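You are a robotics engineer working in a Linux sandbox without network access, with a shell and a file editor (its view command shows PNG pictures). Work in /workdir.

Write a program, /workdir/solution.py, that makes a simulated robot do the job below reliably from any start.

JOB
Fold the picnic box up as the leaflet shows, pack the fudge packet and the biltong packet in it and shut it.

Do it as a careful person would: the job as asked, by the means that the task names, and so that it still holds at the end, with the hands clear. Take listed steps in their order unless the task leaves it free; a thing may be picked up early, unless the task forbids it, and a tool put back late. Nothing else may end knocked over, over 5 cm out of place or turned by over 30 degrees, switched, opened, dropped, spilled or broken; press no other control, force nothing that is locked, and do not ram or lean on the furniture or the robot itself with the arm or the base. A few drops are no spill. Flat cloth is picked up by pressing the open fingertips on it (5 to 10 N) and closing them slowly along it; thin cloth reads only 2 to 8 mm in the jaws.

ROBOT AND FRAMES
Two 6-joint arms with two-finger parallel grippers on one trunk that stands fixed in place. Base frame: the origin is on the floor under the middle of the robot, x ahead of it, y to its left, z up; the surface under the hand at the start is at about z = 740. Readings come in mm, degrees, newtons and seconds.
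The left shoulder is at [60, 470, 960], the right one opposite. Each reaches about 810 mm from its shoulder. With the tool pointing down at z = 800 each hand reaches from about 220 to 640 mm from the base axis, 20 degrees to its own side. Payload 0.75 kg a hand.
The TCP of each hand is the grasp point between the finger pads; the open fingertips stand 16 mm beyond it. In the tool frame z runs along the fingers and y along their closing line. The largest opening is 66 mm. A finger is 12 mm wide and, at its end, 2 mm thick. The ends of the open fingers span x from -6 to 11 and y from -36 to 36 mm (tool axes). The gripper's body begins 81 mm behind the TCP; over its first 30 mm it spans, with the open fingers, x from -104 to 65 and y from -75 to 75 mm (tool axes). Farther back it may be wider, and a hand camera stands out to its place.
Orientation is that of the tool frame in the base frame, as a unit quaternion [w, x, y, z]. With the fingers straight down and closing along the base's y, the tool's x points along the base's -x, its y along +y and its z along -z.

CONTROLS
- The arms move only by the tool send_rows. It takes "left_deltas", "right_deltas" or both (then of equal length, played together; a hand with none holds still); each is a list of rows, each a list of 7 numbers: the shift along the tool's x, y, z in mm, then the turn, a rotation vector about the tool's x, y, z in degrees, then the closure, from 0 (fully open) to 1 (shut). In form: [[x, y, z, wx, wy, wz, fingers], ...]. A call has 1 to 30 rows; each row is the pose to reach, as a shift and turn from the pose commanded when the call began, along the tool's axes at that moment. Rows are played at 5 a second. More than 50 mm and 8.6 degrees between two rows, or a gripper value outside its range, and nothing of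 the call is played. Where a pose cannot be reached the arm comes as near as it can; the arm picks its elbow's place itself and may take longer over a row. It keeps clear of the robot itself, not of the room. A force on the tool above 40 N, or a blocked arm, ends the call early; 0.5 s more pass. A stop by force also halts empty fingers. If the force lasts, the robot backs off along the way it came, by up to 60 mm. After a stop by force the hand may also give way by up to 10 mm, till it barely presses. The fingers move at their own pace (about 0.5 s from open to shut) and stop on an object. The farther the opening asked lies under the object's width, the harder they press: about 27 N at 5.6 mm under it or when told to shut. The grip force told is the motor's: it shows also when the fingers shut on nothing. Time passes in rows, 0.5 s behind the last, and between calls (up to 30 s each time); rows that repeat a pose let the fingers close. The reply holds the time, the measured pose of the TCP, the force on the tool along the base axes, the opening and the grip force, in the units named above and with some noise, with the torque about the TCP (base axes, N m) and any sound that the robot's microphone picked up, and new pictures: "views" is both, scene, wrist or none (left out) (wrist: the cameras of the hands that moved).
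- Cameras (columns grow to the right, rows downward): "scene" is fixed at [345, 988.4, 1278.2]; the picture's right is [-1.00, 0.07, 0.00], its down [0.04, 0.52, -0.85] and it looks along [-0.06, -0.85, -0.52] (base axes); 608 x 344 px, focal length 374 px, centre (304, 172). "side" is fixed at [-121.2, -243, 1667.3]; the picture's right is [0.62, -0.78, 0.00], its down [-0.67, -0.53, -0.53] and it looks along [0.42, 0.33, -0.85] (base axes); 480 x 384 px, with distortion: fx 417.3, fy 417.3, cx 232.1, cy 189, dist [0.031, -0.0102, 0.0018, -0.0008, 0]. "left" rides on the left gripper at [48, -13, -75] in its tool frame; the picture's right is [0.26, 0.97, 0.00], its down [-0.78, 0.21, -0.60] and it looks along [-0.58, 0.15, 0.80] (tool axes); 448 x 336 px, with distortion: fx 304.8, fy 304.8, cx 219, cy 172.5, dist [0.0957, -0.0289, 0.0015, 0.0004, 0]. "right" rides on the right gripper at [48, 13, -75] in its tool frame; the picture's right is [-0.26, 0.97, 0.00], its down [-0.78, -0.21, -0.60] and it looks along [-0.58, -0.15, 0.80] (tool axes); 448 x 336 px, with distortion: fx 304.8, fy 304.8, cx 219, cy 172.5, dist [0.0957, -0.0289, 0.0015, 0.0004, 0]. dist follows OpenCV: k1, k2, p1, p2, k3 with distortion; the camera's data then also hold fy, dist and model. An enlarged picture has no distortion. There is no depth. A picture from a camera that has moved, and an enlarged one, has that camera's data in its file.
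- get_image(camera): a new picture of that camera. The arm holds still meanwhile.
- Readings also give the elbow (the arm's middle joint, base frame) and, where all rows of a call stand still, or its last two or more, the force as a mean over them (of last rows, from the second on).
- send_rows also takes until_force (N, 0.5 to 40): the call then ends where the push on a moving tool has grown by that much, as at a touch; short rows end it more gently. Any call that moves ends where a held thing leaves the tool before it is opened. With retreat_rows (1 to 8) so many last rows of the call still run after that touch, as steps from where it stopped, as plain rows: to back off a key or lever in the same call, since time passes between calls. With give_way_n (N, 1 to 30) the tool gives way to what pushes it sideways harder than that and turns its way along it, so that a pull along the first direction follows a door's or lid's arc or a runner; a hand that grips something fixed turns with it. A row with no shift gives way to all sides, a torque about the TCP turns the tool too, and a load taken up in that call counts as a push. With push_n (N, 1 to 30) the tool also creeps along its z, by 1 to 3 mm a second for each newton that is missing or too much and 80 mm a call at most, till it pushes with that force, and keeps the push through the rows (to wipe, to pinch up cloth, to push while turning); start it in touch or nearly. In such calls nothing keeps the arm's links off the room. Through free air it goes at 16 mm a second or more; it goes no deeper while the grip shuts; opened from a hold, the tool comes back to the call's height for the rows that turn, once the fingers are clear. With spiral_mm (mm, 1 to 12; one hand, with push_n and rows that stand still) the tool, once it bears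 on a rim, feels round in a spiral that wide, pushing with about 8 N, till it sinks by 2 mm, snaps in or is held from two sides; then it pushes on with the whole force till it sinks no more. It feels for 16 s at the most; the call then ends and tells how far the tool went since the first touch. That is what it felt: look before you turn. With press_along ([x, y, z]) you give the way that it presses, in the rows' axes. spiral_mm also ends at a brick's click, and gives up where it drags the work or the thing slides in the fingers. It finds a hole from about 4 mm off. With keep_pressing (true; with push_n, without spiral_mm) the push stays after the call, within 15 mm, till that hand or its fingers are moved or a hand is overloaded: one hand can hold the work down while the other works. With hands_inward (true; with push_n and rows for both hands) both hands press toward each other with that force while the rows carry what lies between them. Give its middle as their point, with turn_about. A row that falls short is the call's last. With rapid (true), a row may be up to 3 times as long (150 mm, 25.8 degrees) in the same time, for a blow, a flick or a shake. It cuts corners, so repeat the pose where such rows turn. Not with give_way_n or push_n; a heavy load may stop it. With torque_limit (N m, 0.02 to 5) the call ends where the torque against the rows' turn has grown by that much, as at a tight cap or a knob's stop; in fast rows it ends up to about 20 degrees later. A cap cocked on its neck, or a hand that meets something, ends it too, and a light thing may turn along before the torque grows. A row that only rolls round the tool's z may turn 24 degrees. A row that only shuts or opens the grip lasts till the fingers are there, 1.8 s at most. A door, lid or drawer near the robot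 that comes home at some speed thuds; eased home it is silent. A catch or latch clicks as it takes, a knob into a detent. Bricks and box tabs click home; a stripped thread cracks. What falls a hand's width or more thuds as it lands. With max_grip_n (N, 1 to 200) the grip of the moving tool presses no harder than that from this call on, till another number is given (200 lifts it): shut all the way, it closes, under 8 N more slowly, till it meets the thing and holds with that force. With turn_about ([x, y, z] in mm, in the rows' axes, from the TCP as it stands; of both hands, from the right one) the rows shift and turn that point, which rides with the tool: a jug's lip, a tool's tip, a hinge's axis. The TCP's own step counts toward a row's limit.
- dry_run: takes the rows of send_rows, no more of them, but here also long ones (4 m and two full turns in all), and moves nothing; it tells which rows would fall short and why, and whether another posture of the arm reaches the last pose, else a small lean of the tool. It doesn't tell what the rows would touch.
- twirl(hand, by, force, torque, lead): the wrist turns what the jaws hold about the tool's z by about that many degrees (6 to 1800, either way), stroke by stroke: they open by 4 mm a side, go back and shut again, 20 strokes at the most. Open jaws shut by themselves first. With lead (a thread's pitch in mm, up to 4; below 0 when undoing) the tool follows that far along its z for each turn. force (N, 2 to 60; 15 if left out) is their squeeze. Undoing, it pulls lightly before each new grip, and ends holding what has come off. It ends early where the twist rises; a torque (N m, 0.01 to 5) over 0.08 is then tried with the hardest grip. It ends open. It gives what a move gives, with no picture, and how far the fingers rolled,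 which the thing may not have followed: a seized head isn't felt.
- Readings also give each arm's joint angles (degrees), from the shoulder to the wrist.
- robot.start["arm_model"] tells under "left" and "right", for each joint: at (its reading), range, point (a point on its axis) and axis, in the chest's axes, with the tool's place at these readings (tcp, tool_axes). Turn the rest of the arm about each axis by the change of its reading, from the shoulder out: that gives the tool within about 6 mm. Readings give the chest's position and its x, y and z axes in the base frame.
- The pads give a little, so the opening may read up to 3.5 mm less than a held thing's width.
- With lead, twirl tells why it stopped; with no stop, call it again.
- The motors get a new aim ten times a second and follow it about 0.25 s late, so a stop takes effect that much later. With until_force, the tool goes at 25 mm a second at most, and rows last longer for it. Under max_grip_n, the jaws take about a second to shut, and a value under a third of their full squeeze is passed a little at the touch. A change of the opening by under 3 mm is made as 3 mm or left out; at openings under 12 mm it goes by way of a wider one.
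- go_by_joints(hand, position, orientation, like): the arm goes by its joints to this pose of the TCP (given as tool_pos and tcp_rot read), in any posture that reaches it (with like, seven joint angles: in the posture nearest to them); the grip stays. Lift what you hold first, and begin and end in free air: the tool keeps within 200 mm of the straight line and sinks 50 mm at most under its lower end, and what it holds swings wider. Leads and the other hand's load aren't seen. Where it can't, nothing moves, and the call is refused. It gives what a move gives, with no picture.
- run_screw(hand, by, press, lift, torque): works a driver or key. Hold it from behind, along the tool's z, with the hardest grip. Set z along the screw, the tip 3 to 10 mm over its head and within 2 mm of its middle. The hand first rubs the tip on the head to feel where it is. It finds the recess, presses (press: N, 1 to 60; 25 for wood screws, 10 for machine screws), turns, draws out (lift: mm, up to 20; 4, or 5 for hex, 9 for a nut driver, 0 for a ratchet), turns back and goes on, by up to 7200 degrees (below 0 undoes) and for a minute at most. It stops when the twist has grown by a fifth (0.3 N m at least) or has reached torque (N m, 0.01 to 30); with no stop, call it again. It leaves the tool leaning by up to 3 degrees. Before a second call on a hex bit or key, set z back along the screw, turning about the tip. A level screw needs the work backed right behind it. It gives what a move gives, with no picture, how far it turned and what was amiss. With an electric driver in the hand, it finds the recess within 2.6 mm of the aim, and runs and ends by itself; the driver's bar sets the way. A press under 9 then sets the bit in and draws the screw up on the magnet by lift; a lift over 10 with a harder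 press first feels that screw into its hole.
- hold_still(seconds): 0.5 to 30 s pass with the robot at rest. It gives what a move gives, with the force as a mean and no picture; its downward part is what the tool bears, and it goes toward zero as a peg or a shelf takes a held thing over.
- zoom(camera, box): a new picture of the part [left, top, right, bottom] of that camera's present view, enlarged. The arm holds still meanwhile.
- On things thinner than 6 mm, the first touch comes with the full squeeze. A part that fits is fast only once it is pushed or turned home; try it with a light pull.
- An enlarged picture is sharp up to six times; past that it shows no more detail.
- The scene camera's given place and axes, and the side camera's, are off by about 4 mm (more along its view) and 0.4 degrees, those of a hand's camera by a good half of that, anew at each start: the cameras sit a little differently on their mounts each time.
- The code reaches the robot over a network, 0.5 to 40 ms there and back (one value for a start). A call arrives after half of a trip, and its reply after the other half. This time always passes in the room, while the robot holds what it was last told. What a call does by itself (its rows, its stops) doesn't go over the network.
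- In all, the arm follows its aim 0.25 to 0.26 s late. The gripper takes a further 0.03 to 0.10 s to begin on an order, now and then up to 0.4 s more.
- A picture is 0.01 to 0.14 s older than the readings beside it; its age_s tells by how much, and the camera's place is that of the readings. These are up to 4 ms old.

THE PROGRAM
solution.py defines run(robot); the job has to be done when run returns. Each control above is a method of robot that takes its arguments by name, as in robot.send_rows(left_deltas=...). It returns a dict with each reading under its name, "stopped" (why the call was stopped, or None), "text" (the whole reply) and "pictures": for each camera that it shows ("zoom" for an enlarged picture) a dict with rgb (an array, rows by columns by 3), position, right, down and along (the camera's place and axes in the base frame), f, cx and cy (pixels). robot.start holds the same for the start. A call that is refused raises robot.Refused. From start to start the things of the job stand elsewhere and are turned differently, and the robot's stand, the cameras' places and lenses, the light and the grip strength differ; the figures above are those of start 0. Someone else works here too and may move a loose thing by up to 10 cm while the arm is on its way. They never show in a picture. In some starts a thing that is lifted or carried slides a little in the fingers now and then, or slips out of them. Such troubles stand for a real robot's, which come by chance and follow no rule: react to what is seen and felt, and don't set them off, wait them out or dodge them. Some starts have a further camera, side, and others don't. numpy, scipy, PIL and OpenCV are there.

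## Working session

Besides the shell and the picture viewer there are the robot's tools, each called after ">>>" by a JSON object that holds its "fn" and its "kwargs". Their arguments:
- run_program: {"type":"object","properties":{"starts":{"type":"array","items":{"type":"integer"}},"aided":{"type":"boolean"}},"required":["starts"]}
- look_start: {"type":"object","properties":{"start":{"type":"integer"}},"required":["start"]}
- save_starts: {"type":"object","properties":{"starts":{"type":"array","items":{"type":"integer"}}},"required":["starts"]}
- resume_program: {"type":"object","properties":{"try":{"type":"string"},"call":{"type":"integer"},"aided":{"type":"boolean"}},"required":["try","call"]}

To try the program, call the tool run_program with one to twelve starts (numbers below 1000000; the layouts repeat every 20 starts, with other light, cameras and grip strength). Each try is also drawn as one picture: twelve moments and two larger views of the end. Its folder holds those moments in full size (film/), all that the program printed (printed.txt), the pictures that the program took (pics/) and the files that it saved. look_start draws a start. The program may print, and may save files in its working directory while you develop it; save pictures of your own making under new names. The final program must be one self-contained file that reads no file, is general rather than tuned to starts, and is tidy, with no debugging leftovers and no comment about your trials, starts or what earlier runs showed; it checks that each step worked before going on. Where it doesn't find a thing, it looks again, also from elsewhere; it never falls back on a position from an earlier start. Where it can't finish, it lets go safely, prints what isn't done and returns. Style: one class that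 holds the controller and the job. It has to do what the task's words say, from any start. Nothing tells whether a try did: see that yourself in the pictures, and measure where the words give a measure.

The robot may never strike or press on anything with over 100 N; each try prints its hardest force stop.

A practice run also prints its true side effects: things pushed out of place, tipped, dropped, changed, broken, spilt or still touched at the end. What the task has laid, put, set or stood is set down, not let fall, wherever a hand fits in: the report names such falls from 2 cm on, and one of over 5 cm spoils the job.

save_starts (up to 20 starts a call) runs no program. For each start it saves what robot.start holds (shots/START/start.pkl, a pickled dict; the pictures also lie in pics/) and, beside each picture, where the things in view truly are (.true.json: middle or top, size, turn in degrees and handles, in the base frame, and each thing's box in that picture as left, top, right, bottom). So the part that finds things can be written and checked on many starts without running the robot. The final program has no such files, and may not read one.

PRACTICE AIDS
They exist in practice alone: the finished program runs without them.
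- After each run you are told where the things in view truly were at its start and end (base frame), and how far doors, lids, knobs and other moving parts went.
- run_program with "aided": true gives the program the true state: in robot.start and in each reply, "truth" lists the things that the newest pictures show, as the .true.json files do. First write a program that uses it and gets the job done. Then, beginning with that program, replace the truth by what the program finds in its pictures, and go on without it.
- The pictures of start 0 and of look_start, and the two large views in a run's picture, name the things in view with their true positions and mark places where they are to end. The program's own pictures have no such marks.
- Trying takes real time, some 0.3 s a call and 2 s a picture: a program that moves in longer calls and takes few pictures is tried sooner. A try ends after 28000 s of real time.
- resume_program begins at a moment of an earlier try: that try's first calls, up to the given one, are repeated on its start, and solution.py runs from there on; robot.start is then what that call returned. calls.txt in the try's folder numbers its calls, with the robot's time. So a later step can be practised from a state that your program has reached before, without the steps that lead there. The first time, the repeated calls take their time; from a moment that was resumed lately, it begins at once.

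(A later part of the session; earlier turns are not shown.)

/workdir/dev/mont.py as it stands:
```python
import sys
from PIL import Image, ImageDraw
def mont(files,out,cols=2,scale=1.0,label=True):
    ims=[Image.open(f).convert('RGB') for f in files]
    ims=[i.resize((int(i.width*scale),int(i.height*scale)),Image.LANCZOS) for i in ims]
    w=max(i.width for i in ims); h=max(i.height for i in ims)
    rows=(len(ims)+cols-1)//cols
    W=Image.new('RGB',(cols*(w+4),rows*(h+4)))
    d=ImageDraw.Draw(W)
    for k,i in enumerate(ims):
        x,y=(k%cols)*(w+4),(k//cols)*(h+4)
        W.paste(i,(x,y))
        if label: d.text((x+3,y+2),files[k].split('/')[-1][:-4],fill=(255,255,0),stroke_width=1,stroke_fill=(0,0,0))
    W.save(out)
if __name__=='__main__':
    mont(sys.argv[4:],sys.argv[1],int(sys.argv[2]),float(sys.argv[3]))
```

```bash
cd /workdir; cat dev/vis.py; cat dev/e12.py; ls runs/024_start12 runs/024_start12/pics
```

```text
import cv2
TH=2.8
def mir(P): return [(-u,v) for u,v in P][::-1]
def flipv(P): return [(u,-v) for u,v in P][::-1]
_side=[(86.5,-88.3),(139.7,-88.3),(139.7,88.3),(86.5,88.3)]
_ear=[(89.5,88.2),(137.7,88.2),(137.7,128),(127.7,147.5),(89.5,147.5)]
_wing=[(82.2,151),(90,152.5),(99.5,158.5),(109,169),(118,183),(126.7,200),(126.7,293),(82.2,310.5)]
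PAN={ # parent, hinge point, hinge axis, outline (ccw)
 'base':(None,(0,0),(1,0),[(-86.5,-91.5),(86.5,-91.5),(86.5,91.7),(-86.5,91.7)]),
 'right side':('base',(86.5,0),(0,-1),_side),
 'left side':('base',(-86.5,0),(0,1),mir(_side)),
 'right back ear':('right side',(0,88.2),(1,0),_ear),
 'left back ear':('left side',(0,88.2),(1,0),mir(_ear)),
 'right front ear':('right side',(0,-88.2),(-1,0),flipv(_ear)),
 'left front ear':('left side',(0,-88.2),(-1,0),mir(flipv(_ear))),
 'front wall':('base',(0,-91.5),(-1,0),[(-88,-144.5),(88,-144.5),(88,-91.5),(-88,-91.5)]),
 'wall top':('front wall',(0,-144.5),(-1,0),[(-84,-151.3),(84,-151.3),(84,-144.5),(-84,-144.5)]),
 'inner wall':('wall top',(0,-151.3),(-1,0),[(-81.5,-202.5),(-66,-202.5),(-63.5,-205.3),(-32.5,-205.3),(-30,-202.5),(30,-202.5),(32.5,-205.3),(63.5,-205.3),(66,-202.5),(81.5,-202.5),(83.7,-151.3),(-83.7,-151.3)]),
 'back wall':('base',(0,91.7),(1,0),[(-86.5,91.7),(86.5,91.7),(86.5,144.7),(-86.5,144.7)]),
 'lid':('back wall',(0,144.7),(1,0),[(-82.2,144.7),(82.2,144.7),(82.2,318.1),(-82.2,318.1)]),
 'right lid wing':('lid',(82.2,0),(0,-1),_wing),
 'left lid wing':('lid',(-82.2,0),(0,1),mir(_wing)),
 'lid flap':('lid',(0,318.1),(1,0),[(-77.5,318.1),(77.5,318.1),(65.7,361.5),(-65.7,361.5)]),
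}
def poses(ang):
    T={}
    for n,(par,p,a,_) in PAN.items():
        if par is None: T[n]=(np.eye(3),A(0,0,TH/2)); continue
        R0,t0=T[par]; R=rv(A(*a,0)*ang.get(n,0.)); o=A(*p,0)
        T[n]=(R0@R,t0+R0@(o-R@o))
    return T
def project(cam,Pc):
    x=Pc[...,0]/Pc[...,2]; y=Pc[...,1]/Pc[...,2]
    if 'dist' in cam:
        k1,k2,p1,p2,k3=cam['dist']; r2=np.minimum(x*x+y*y,1.5); s=1+k1*r2+k2*r2*r2+k3*r2**3
        x,y=x*s+2*p1*x*y+p2*(r2+2*x*x),y*s+p1*(r2+2*y*y)+2*p2*x*y
    return np.stack([cam['cx']-.5+cam['f']*x,cam['cy']-.5+cam.get('fy',cam['f'])*y],-1)
def camRt(cam):
    M=np.stack([cam['right'],cam['down'],cam['along']],1); U,_,V=np.linalg.svd(M)
    return U@V,np.array(cam['position'],float)
def draw(cam,Rc,tc,ang,scale=2,img=None,col=(0,0,255)):
    if img is None: img=cv2.resize(cam['rgb'],None,fx=scale,fy=scale,interpolation=cv2.INTER_CUBIC)
    T=poses(ang)
    for n,(_,_,_,poly) in PAN.items():
        R,t=T[n]; P=np.c_[np.array(poly),np.full(len(poly),TH/2)]@R.T+t
        for a,b in zip(P,np.roll(P,-1,0)):
            Pc=(np.linspace(a,b,12)-tc)@Rc
            ok=(Pc[:,2]>10)&(np.hypot(Pc[:,0],Pc[:,1])<1.2*Pc[:,2])
            if ok.sum()>1: cv2.polylines(img,[((project(cam,Pc[ok])+.5)*scale*8-4).astype(np.int32)],False,col,1,cv2.LINE_AA,3)
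    return img
def flat_samples(step=5):
    m=np.zeros((6200,3200),np.uint8); out=[]
    polys=[np.array(v[3],float) for v in PAN.values()]
    def inside(p): return any(cv2.pointPolygonTest(P.astype('f'),(float(p[0]),float(p[1])),False)>=0 for P in polys)
    for P in polys:
        for a,b in zip(P,np.roll(P,-1,0)):
            L=np.linalg.norm(b-a)
            if L<8: continue
            d=(b-a)/L; n=A(d[1],-d[0])
            for s in np.arange(3,L-2.9,step):
                p=a+d*s
                if not inside(p+n*1) and not inside(p+n*7): out.append(np.r_[p,d,n])
    return np.array(out)
FS=flat_samples()
def fit_flat(cam,Rc,tc,sig_t=15.,sig_r=5.,verbose=False):
    rgb=cv2.GaussianBlur(cam['rgb'].astype('f'),(0,0),0.8)
    S=rgb.sum(2); F=(rgb[...,0]-rgb[...,1])/(S+40); hh,ww=S.shape
    R0,t0=Rc.copy(),tc.copy()
    P=np.c_[FS[:,:2],np.full(len(FS),TH)]; D=np.c_[FS[:,2:4],0*FS[:,0]]; N=np.c_[FS[:,4:6],0*FS[:,0]]
    for rng in (60,40,25,12,6,4,4):
        Pp=P.copy(); vis=((tc-P)*N).sum(1)>0; Pp[vis,2]=TH/2
        Pc=(Pp-tc)@Rc; ok=(Pc[:,2]>20)&(np.hypot(Pc[:,0],Pc[:,1])<1.0*Pc[:,2])
        Pp,Pc=Pp[ok],Pc[ok]; x=project(cam,Pc); d=project(cam,Pc+D[ok]@Rc)-x; d/=np.linalg.norm(d,axis=1)[:,None]
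        n=np.c_[d[:,1],-d[:,0]]; n*=np.sign(((project(cam,Pc+N[ok]@Rc)-x)*n).sum(1))[:,None]
        s=np.arange(-rng-6,rng+6.1,.5); X=(x[:,None]+s[None,:,None]*n[:,None]).astype('f')
        f=cv2.remap(F,X[...,0],X[...,1],cv2.INTER_LINEAR,borderValue=np.nan); br=cv2.remap(S,X[...,0],X[...,1],cv2.INTER_LINEAR,borderValue=0)
        g=f[:,9:-15]-f[:,15:-9]; wide=f[:,:-24]-f[:,24:]
        good=(br[:,:-24]>130)&(br[:,24:]>100)&(wide>0.05)&(f[:,:-24]<0.16)
        g=np.where(good&np.isfinite(g),g,0); k=(g*np.exp(-(s[12:-12]/rng/1.5)**2)).argmax(1); i=np.arange(len(k))
        sel=g[i,k]>0.02; e=s[12:-12][k]
        if sel.sum()<8: return Rc,tc,0,9,None
        Pp,n,tgt=Pp[sel],n[sel],(x+e[:,None]*n)[sel]
        for it in range(6):
            res=lambda R,t:((project(cam,(Pp-t)@R)-tgt)*n).sum(1)
            r=res(Rc,tc); J=np.stack([(res(Rc,tc+e*.01)-r)/.01 for e in np.eye(3)]+[(res(rv(e*.01)@Rc,tc)-r)/.01 for e in np.eye(3)],1)
            sc=max(0.7,rng/4/(1+it*.5)); w=1/(1+(r/sc)**2)**2/sc**2*0.3
            pr=np.r_[tc-t0,lg(Rc@R0.T)]; Wp=np.diag([1/sig_t**2]*3+[1/sig_r**2]*3)
            Hs=J.T@(J*w[:,None])+Wp; dx=-np.linalg.solve(Hs,J.T@(w*r)+Wp@pr)
            tc=tc+dx[:3]; Rc=rv(dx[3:])@Rc
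    inl=np.abs(r)<1.5
    return Rc,tc,int(inl.sum()),float(np.sqrt(np.mean(r[inl]**2))) if inl.any() else 9,(Pp[inl],n[inl],tgt[inl])
def main(c,robot):
    T=Two(c,CALS[12]); L,R=T.L,T.R; S=Scene(c,T); W=S.W; Q=S.Q
    c.cmd['left']=c.meas('left'); L.q=L.qm(); L.F=Z3; L.load*=0
    p,Rl=L.goal(); T.run(L.line([(p+A(0,0,70),)],mm=15)); S.look('off'); S.upd()
    W=S.W; Q=S.Q; t=TIP(); RL=Q@Rz(-90)@DOWN; RR=Q@Rx(35)@DOWN
    T.run(L.line([(W(150,50,70),RL,1)],t),R.joint(W(10,-50,50),RR,1,t))
    T.run(L.line([(W(150,50,8),)],t,10),R.line([(W(10,-50,3),)],t,8)); T.run(R=R.line([(None,None,None,(0,0,-20))],t))
    S.tip(L,t); S.tip(R,t)
    def arc(a,r): return W(86.5+r*math.cos(math.radians(a)),50,1.4+r*math.sin(math.radians(a)))
    def wp(a,k=1):
        b=math.radians(a); return (arc(a,40),None,None,k*(Q@A(-3*math.sin(b)-2*math.cos(b),0,3*math.cos(b)-2*math.sin(b))))
    lk=lambda g:(S.tip(L,t,g),S.look(g,at=(80,20,30),w=250))
    T.run(L.line([(W(135,50,8),),wp(20)],t,4)); lk(20)
    a0=20
    def rel():
        p=S.inv(L.goal()[0]+L.goal()[1]@t)
        T.run(L.line([(W(p[0]+10,50,40),None,None,Z3),(W(140,50,40),)],t,12)); lk('released')
    T.run(L.line([wp(b,1+b/150) for b in range(30,131,10)],t,10)); lk(130)
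    for a in (145,160,175):
        b=math.radians(a); T.run(L.line([(arc(a,42)+A(0,0,1.4),None,None,Q@A(-9*math.sin(b),0,9*math.cos(b)))],t,5)); lk(a)
    T.run(L.line([(None,None,None,(0,0,-20))],t,5)); lk('hard')
    rel()
    T.run(L.line([wp(b,1+b/150) for b in range(70,171,10)],t,10)); lk(170)
    c.note(robot.hold_still(seconds=12)); lk('held')
    rel()
runs/024_start12:
calls.txt
film
film.png
log.pkl
out.txt
pics
printed.txt
solution.py

runs/024_start12/pics:
066_zoom.json
066_zoom.png
073_zoom.json
073_zoom.png
075_zoom.json
075_zoom.png
077_zoom.json
077_zoom.png
080_zoom.json
080_zoom.png
082_zoom.json
082_zoom.png
084_zoom.json
084_zoom.png
087_zoom.json
087_zoom.png
089_zoom.json
089_zoom.png
092_zoom.json
092_zoom.png
094_zoom.json
094_zoom.png
```

```bash
cd /workdir; dev/show 4 0.65
```

```text
[55] off t=38.6 {'right side': 23.2} [370.0, 125.0, 742.0] 7.0 0
    left tip [154.   51.1   9.7] goal [150.  50.   8.] F [ 0.1 -0.2  2.6] gap 0.0
    right tip [ 10.9 -49.4   2.2] goal [ 10. -50.   3.] F [ 3.4  8.4 18.6] gap 0.0
   20 left tip [133.2  49.9  22.3] goal [124.1  50.   15.1] F [10.3 -1.3 -0.2] gap 0.0
[60] 20 t=47.4 {'left front ear': 1.2, 'right side': 40.7} [369.0, 126.0, 741.0] 8.0 0
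   130 left tip [61.5 49.5 32.9] goal [60.8 50.  32. ] F [ 5.3 -2.3  2. ] gap 0.0
[62] 130 t=50.2 {'left front ear': 1.2, 'right side': 131.1} [369.0, 126.0, 741.0] 8.0 0
   145 left tip [56.3 50.4 30.6] goal [52.1 50.  26.9] F [10.4 -2.6  1.4] gap 0.0
[64] 145 t=51.4 {'left front ear': 1.2, 'right side': 137.4, 'right front ear': -4.8, 'right back ear': -4.7} [368.0, 126.0, 741.0] 8.0 0
   160 left tip [53.5 50.2 26.4] goal [47.  50.  17.2] F [ 0.9  1.8 19.2] gap 0.0
[66] 160 t=52.5 {'left front ear': 1.2, 'right side': 143.9, 'right front ear': -18.6, 'right back ear': -18.6} [368.0, 126.0, 741.0] 8.0 0
   175 left tip [56.2 48.8 21. ] goal [44.7 50.   6.5] F [-2.2  3.6 26. ] gap 0.0
[68] 175 t=53.7 {'left front ear': 1.2, 'right side': 148.4, 'right front ear': -32.4, 'right back ear': -32.4} [368.0, 126.0, 741.0] 8.0 0
   hard left tip [55.4 48.8 17.4] goal [44.7 50.   6.5] F [ 0.   1.4 28.7] gap 0.0
[70] hard t=54.9 {'left front ear': 1.2, 'right side': 154.5, 'right front ear': -54.3, 'right back ear': -54.3} [368.0, 126.0, 741.0] 8.0 0
   released left tip [140.5  54.2  39.3] goal [140.  50.  40.] F [-5.   2.6  1.5] gap 0.0
[72] released t=57.8 {'left front ear': 1.2, 'right side': 84.6, 'right front ear': -28.9, 'right back ear': -28.9} [368.0, 126.0, 741.0] 8.0 0
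   170 left tip [61.  49.4 17.6] goal [47.1 50.   8.3] F [-0.2 -0.5 15.2] gap 0.0
[74] 170 t=61.2 {'left front ear': 1.2, 'right side': 149.6, 'right front ear': -41.3, 'right back ear': -41.3} [368.0, 126.0, 741.0] 8.0 0
   held left tip [60.3 49.3 15.6] goal [47.1 50.   8.3] F [ 0.8 -2.5 13.6] gap 0.0
[76] held t=73.7 {'left front ear': 1.1, 'right side': 153.7, 'right front ear': -55.8, 'right back ear': -55.8} [368.0, 126.0, 741.0] 8.0 0
   released left tip [139.4  53.2  39.5] goal [140.  50.  40.] F [-4.  4.  1.] gap 0.0
[78] released t=76.2 {'left front ear': 1.1, 'right side': 90.2, 'right front ear': -28.9, 'right back ear': -28.9} [367.0, 126.0, 741.0] 8.0 0
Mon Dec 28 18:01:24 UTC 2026
```

View /workdir/dev/m.png

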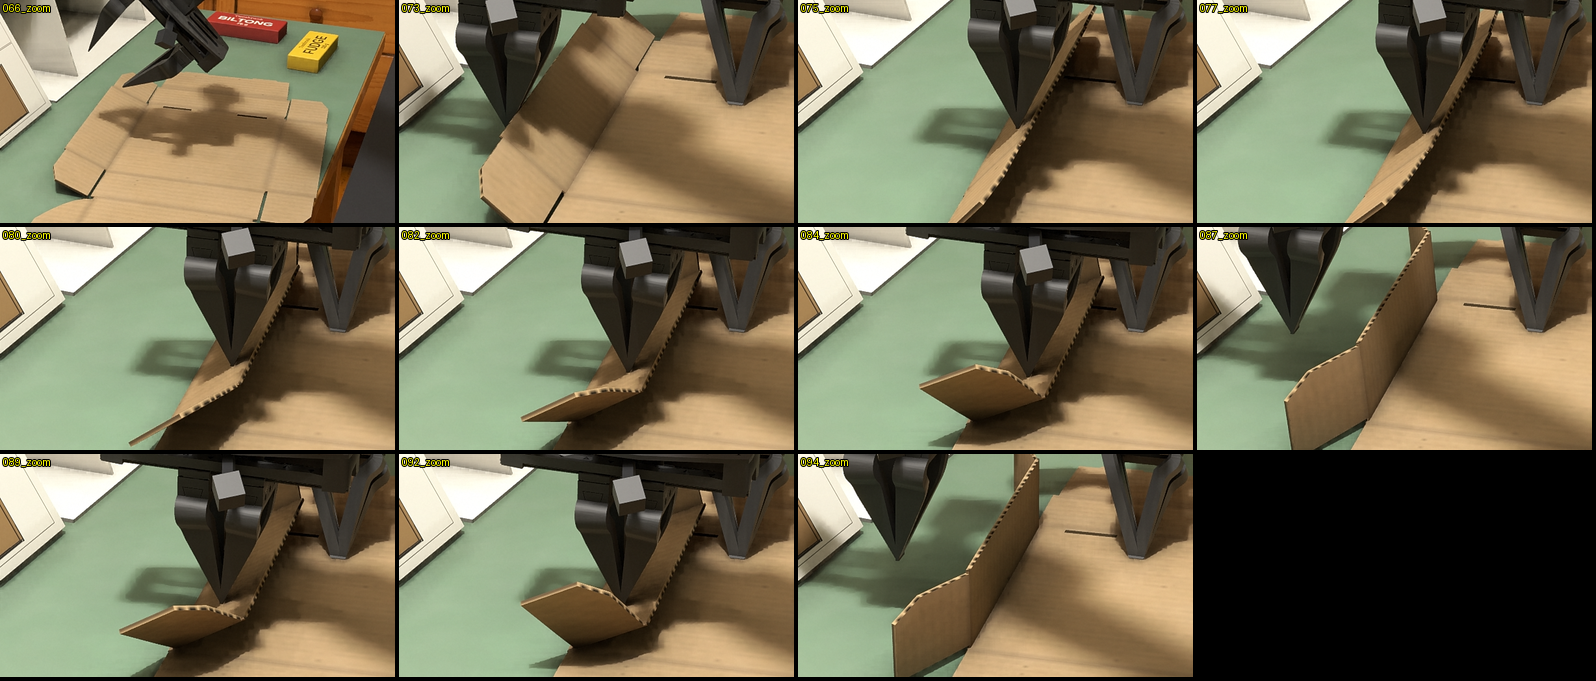

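```bash
cd /workdir; ls pics start0/pics shots/12 shots/12/pics; cat runs/024_start12/printed.txt | head -30
```

```text
pics:

shots/12:
pics
start.pkl

shots/12/pics:
000_left.json
000_left.png
000_left.true.json
000_right.json
000_right.png
000_right.true.json
000_scene.json
000_scene.png
000_scene.true.json
000_side.json
000_side.png
000_side.true.json

start0/pics:
000_left.json
000_left.png
000_right.json
000_right.png
000_scene.json
000_scene.png
000_side.json
000_side.png
```

```bash
cd /workdir; for g in osmesa egl; do MUJOCO_GL=$g timeout 30 python3 -c "
import mujoco
m=mujoco.MjModel.from_xml_string('<mujoco><worldbody><light pos=\"0 0 1\"/><geom size=\".1\"/></worldbody></mujoco>')
d=mujoco.MjData(m); r=mujoco.Renderer(m,100,100); mujoco.mj_forward(m,d); r.update_scene(d); print(r.render().mean())
" 2>&1 | tail -1; done; python3 -c "
import json
for n in ('scene',):
    d=json.load(open(f'shots/12/pics/000_{n}.true.json'))
    for t in (d if isinstance(d,list) else d['things']): print(t)
" | cut -c1-420; cat dev/e10.py
```

```text
AttributeError: 'NoneType' object has no attribute 'glGetError'
AttributeError: 'NoneType' object has no attribute 'eglQueryString'
{'name': 'picnic box', 'centre': [375.0, 124.0, 741.0], 'size': [173.0, 183.0, 3.0], 'yaw': 8.0, 'tilt': 0, 'foot_top_z': [740.0, 743.0], 'box': [286, 167, 374, 211]}
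{'name': 'fudge packet', 'centre': [304.0, -193.0, 751.0], 'size': [110.0, 45.0, 22.0], 'yaw': -94.0, 'tilt': 0, 'foot_top_z': [740.0, 762.0], 'box': [377, 132, 403, 153]}
{'name': 'picnic box inside', 'top': [375.0, 126.0, 743.0], 'size': [146.0, 146.0], 'yaw': 8.0}
{'name': 'biltong packet', 'centre': [424.0, -258.0, 751.0], 'size': [120.0, 50.0, 22.0], 'yaw': 177.0, 'tilt': 0, 'foot_top_z': [740.0, 762.0], 'box': [337, 122, 378, 138]}
{'name': 'picnic box left side', 'centre': [263.0, 109.0, 741.0], 'moves': 'turns', 'axis': [-0.14, 0.99, 0.0], 'pivot': [290.0, 113.0, 741.0], 'now': 0.0, 'shut_open': [90.0, 0.0], 'box': [365, 175, 395, 214]}
{'name': 'picnic box front wall', 'centre': [391.0, 7.0, 741.0], 'moves': 'turns', 'axis': [-0.99, -0.14, 0.0], 'pivot': [388.0, 34.0, 741.0], 'now': -0.0, 'shut_open': [90.0, 0.0], 'box': [307, 159, 376, 174]}
{'name': 'picnic box left front ear', 'centre': [279.0, -7.0, 741.0], 'handles': [[293.0, -28.0, 741.0]], 'moves': 'turns', 'axis': [-0.99, -0.14, 0.0], 'pivot': [275.0, 22.0, 741.0], 'now': -0.0, 'shut_open': [90.0, 0.0], 'box': [375, 165, 395, 177]}
{'name': 'picnic box wall top', 'centre': [395.0, -22.0, 741.0], 'moves': 'turns', 'axis': [-0.99, -0.14, 0.0], 'pivot': [395.0, -19.0, 741.0], 'now': -0.0, 'shut_open': [90.0, 0.0], 'box': [313, 158, 375, 165]}
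{'name': 'picnic box inner wall', 'centre': [399.0, -52.0, 741.0], 'handles': [[402.0, -69.0, 741.0]], 'moves': 'turns', 'axis': [-0.99, -0.14, 0.0], 'pivot': [396.0, -26.0, 741.0], 'now': -0.0, 'shut_open': [90.0, 0.0], 'box': [314, 151, 376, 164]}
{'name': 'picnic box right side', 'centre': [487.0, 140.0, 741.0], 'moves': 'turns', 'axis': [0.14, -0.99, 0.0], 'pivot': [461.0, 136.0, 741.0], 'now': 0.0, 'shut_open': [90.0, 0.0], 'box': [264, 166, 306, 201]}
{'name': 'picnic box back wall', 'centre': [359.0, 242.0, 741.0], 'moves': 'turns', 'axis': [0.99, 0.14, 0.0], 'pivot': [363.0, 215.0, 741.0], 'now': -0.0, 'shut_open': [90.0, 0.0], 'box': [279, 201, 364, 225]}
{'name': 'picnic box right front ear', 'centre': [503.0, 23.0, 741.0], 'handles': [[502.0, 0.0, 741.0]], 'moves': 'turns', 'axis': [-0.99, -0.14, 0.0], 'pivot': [500.0, 53.0, 741.0], 'now': -0.0, 'shut_open': [90.0, 0.0], 'box': [288, 157, 310, 168]}
{'name': 'picnic box left back ear', 'centre': [247.0, 225.0, 741.0], 'handles': [[255.0, 249.0, 741.0]], 'moves': 'turns', 'axis': [0.99, 0.14, 0.0], 'pivot': [251.0, 196.0, 741.0], 'now': 0.0, 'shut_open': [90.0, 0.0], 'box': [363, 210, 389, 229]}
{'name': 'picnic box right back ear', 'centre': [471.0, 256.0, 741.0], 'handles': [[464.0, 278.0, 741.0]], 'moves': 'turns', 'axis': [0.99, 0.14, 0.0], 'pivot': [476.0, 227.0, 741.0], 'now': 0.0, 'shut_open': [90.0, 0.0], 'box': [259, 198, 285, 215]}
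{'name': 'picnic box lid', 'centre': [344.0, 354.0, 741.0], 'moves': 'turns', 'axis': [0.99, 0.14, 0.0], 'pivot': [356.0, 268.0, 741.0], 'now': 0.0, 'shut_open': [90.0, 0.0], 'box': [250, 213, 359, 280]}
{'name': 'soap mould leaflet', 'centre': [676.0, -126.0, 873.0], 'size': [420.0, 193.0, 265.0], 'yaw': 90.0, 'tilt': 0, 'foot_top_z': [740.0, 1005.0], 'box': [224, 40, 320, 167]}
def main(c,robot):
    T=Two(c,CALS[12]); L,R=T.L,T.R; S=Scene(c,T); W=S.W; Q=S.Q
    RO=lambda f:Q@Ry(-f)@Rz(-90)@DOWN
    pt=TIP(-33)
    T.run(L.joint(W(77,20,40),RO(-2.4),0,pt))
    T.run(L.line([(W(77,20,9),)],pt,8)); T.settle(L); S.tips(L,'hover')
    T.run(L.line([(W(77,20,2.8),)],pt,3)); S.tips(L,'touch')
    T.run(L.line([(None,None,None,(0,0,-18))],pt)); S.tips(L,'press'); S.look('press',at=(112,20,20),w=250)
    for gap in (63,59.5):
        pt=TIP(-max(gap,62)/2)
        T.run(L.line([(W(77,20,2.8),None,1-gap/66)],pt)); S.tips(L,gap)
    S.look('closed',at=(112,20,20),w=250)
    for f in (2,6,10,20,30,45):
        T.run(L.line([(W(77,20,2.8),RO(f))],pt,deg=2)); S.tips(L,f); S.look(f,at=(112,20,20),w=250)
    T.run(L.line([(W(77,20,5),None,0,Z3)],pt)); S.tips(L,'open'); S.look('open',at=(112,20,20),w=250)
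```

```bash
cd /workdir; ls runs/002_start5/pics runs/003_start6/pics runs/004_start18/pics | head -60; cat dev/cal.py dev/e4.py
```

```text
runs/002_start5/pics:
000_left.json
000_left.png
000_right.json
000_right.png
000_scene.json
000_scene.png
000_side.json
000_side.png
001_zoom.json
001_zoom.png
002_zoom.json
002_zoom.png
003_zoom.json
003_zoom.png
004_zoom.json
004_zoom.png
005_zoom.json
005_zoom.png
006_zoom.json
006_zoom.png
007_zoom.json
007_zoom.png
008_zoom.json
008_zoom.png
009_side.json
009_side.png

runs/003_start6/pics:
000_left.json
000_left.png
000_right.json
000_right.png
000_scene.json
000_scene.png
000_side.json
000_side.png
002_zoom.json
002_zoom.png
003_zoom.json
003_zoom.png
004_zoom.json
004_zoom.png
005_zoom.json
005_zoom.png
006_zoom.json
006_zoom.png
007_zoom.json
007_zoom.png
008_zoom.json
008_zoom.png
009_zoom.json
009_zoom.png
010_zoom.json
010_zoom.png
011_zoom.json
011_zoom.png
012_zoom.json
012_zoom.png
015_zoom.json
for f in ('lib','kin','vis'): exec(open(f'dev/{f}.py').read())
from scipy.optimize import least_squares
import sys
np.set_printoptions(precision=2)
SIG=np.r_[1,1,1,3,3,3, 10,10,10, 2.5,2.5,2.5, .25,.25,.25]
for run in sys.argv[1:]:
    L=pickle.load(open(f'runs/{run}/log.pkl','rb'))
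    tr={t['name']:t for t in L[0]['truth']}; B=A(*tr['picnic box']['centre']); B[2]=740
    d=A(*tr['picnic box lid']['centre'])-A(*tr['picnic box wall top']['centre']); Q=Rz(np.degrees(np.arctan2(-d[0],d[1])))
    for h in H:
        obs=[]
        for r in L[1:]:
            if h not in r.get('pictures',{}): continue
            cam=r['pictures'][h]
            Rw,tw=camRt(cam); R0,t0=Q.T@Rw,Q.T@(tw-B)
            R,t,n,rms,M=fit_flat(cam,R0,t0)
            if n<25: continue
            p,Rt=A(*r[h+'_tool_pos']),q2R(r[h+'_tcp_rot']); q=ik(h,p,Rt)
            obs.append((cam,q,Rt.T@Rw,Rt.T@(tw-p),M))
        def res(z,sel):
            out=[]
            for cam,q,Rm,tm,(P,n,tgt) in sel:
                p,R=fk(h,q+z[:6]); p=p+z[6:9]
                Rc=Q.T@R@Rm@rv(z[12:15]); tc=Q.T@(p+R@(tm+z[9:12])-B)
                out.append(((project(cam,(P-tc)@Rc)-tgt)*n).sum(1)*.4)
            return np.concatenate(out+[z/SIG])
        z=least_squares(res,np.zeros(15),args=(obs,),loss='soft_l1').x
        print(run,h,z.round(2).tolist(),np.sqrt(np.mean(res(z,obs)[:-15]**2))/.4, 'mount sd',np.std([o[3] for o in obs],0))
        p0=A(*L[0][h+'_tool_pos']); q=ik(h,p0,q2R(L[0][h+'_tcp_rot'])); print('   err at start pose',fk(h,q+z[:6])[0]+z[6:9]-p0)
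        for k in range(3):
            z2=least_squares(res,np.zeros(15),args=(obs[k::3],),loss='soft_l1').x
            print('   subset',[ (fk(h,q+z2[:6])[0]+z2[6:9]-fk(h,q+z[:6])[0]-z[6:9]) for q in (ik(h,A(340,50,760),Rx(-30 if h=='left' else 30)@Rz(a)@DOWN) for a in (0,90))])
def main(c,robot):
    b=c.truth['picnic box']; B=A(*b['centre']); B[2]=740
    q={'left':ik('left',A(340,200,840),Rx(-25)@DOWN),'right':ik('right',A(340,0,840),Rx(35)@DOWN)}
    c.play({h:jpath(c,h,[q[h]]) for h in H})
    st=A(1,-1,1,1,1,1)
    for d in list(np.arange(.25,2.1,.25))+list(np.arange(1.75,-2.1,-.25))+[0,2,4,0,-3,0]:
        c.play({h:jpath(c,h,[q[h]+d*st]) for h in H}); c.log[-1]['tag']='hys'
    for k in range(4):
        c.note(robot.hold_still(seconds=2)); c.log[-1].update(tag='hys',cmd=dict(c.cmd))
    rng=np.random.default_rng(1)
    c.play({'right':jpath(c,'right',[ik('right',A(330,-300,1000),DOWN)])})
    for h,sg in (('left',1),('right',-1)):
        if h=='right': c.play({'left':jpath(c,'left',[ik('left',A(330,400,1000),DOWN)])})
        for yaw in (-90,0,90):
          k=0
          while k<7:
            p=A(rng.uniform(280,380),B[1]+rng.uniform(-100,200) if h=='left' else B[1]+rng.uniform(-170,0),rng.uniform(860,960))
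            R=Rx(-sg*rng.uniform(0,40))@Ry(rng.uniform(0,30))@Rz(yaw+rng.uniform(-20,20))@DOWN
            qq=ik(h,p,R)
            if qq is None or (np.abs(qq[[3,5]])>160).any() or qq[4]<15 or qq[2]<25 or qq[1]>65: continue
            cp=p+R@A(48,0,-75); al=R@A(-.58,-.15*-sg,.8); hit=cp+al*(740-cp[2])/al[2]-B
            if abs(hit[0])>110 or not -190<hit[1]<300: continue
            k+=1
            P=jpath(c,h,[qq],g=0); c.play({h:P+[P[-1]]*2},views='wrist')
    c.save()
```

```bash
cd /workdir; python3 -c "
import json,glob
seen=set()
for f in sorted(glob.glob('shots/12/pics/*.true.json'))+sorted(glob.glob('shots/18/pics/*.true.json')):
    d=json.load(open(f))
    for t in (d if isinstance(d,list) else d['things']):
        if t['name'] not in seen and ('lid' in t['name'] or 'leaflet' in t['name']):
            seen.add(t['name']); print(f[6:8],t)
" | cut -c1-330; python3 dev/mont.py dev/m.png 4 0.8 runs/002_start5/pics/00[1-8]_zoom.png
```

```text
12 {'name': 'picnic box lid', 'centre': [344.0, 354.0, 741.0], 'moves': 'turns', 'axis': [0.99, 0.14, 0.0], 'pivot': [356.0, 268.0, 741.0], 'now': 0.0, 'shut_open': [90.0, 0.0], 'box': [347, -5, 459, 149]}
12 {'name': 'soap mould leaflet', 'centre': [676.0, -126.0, 873.0], 'size': [420.0, 193.0, 265.0], 'yaw': 90.0, 'tilt': 0, 'foot_top_z': [740.0, 1005.0], 'box': [-14, 181, 161, 351]}
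```

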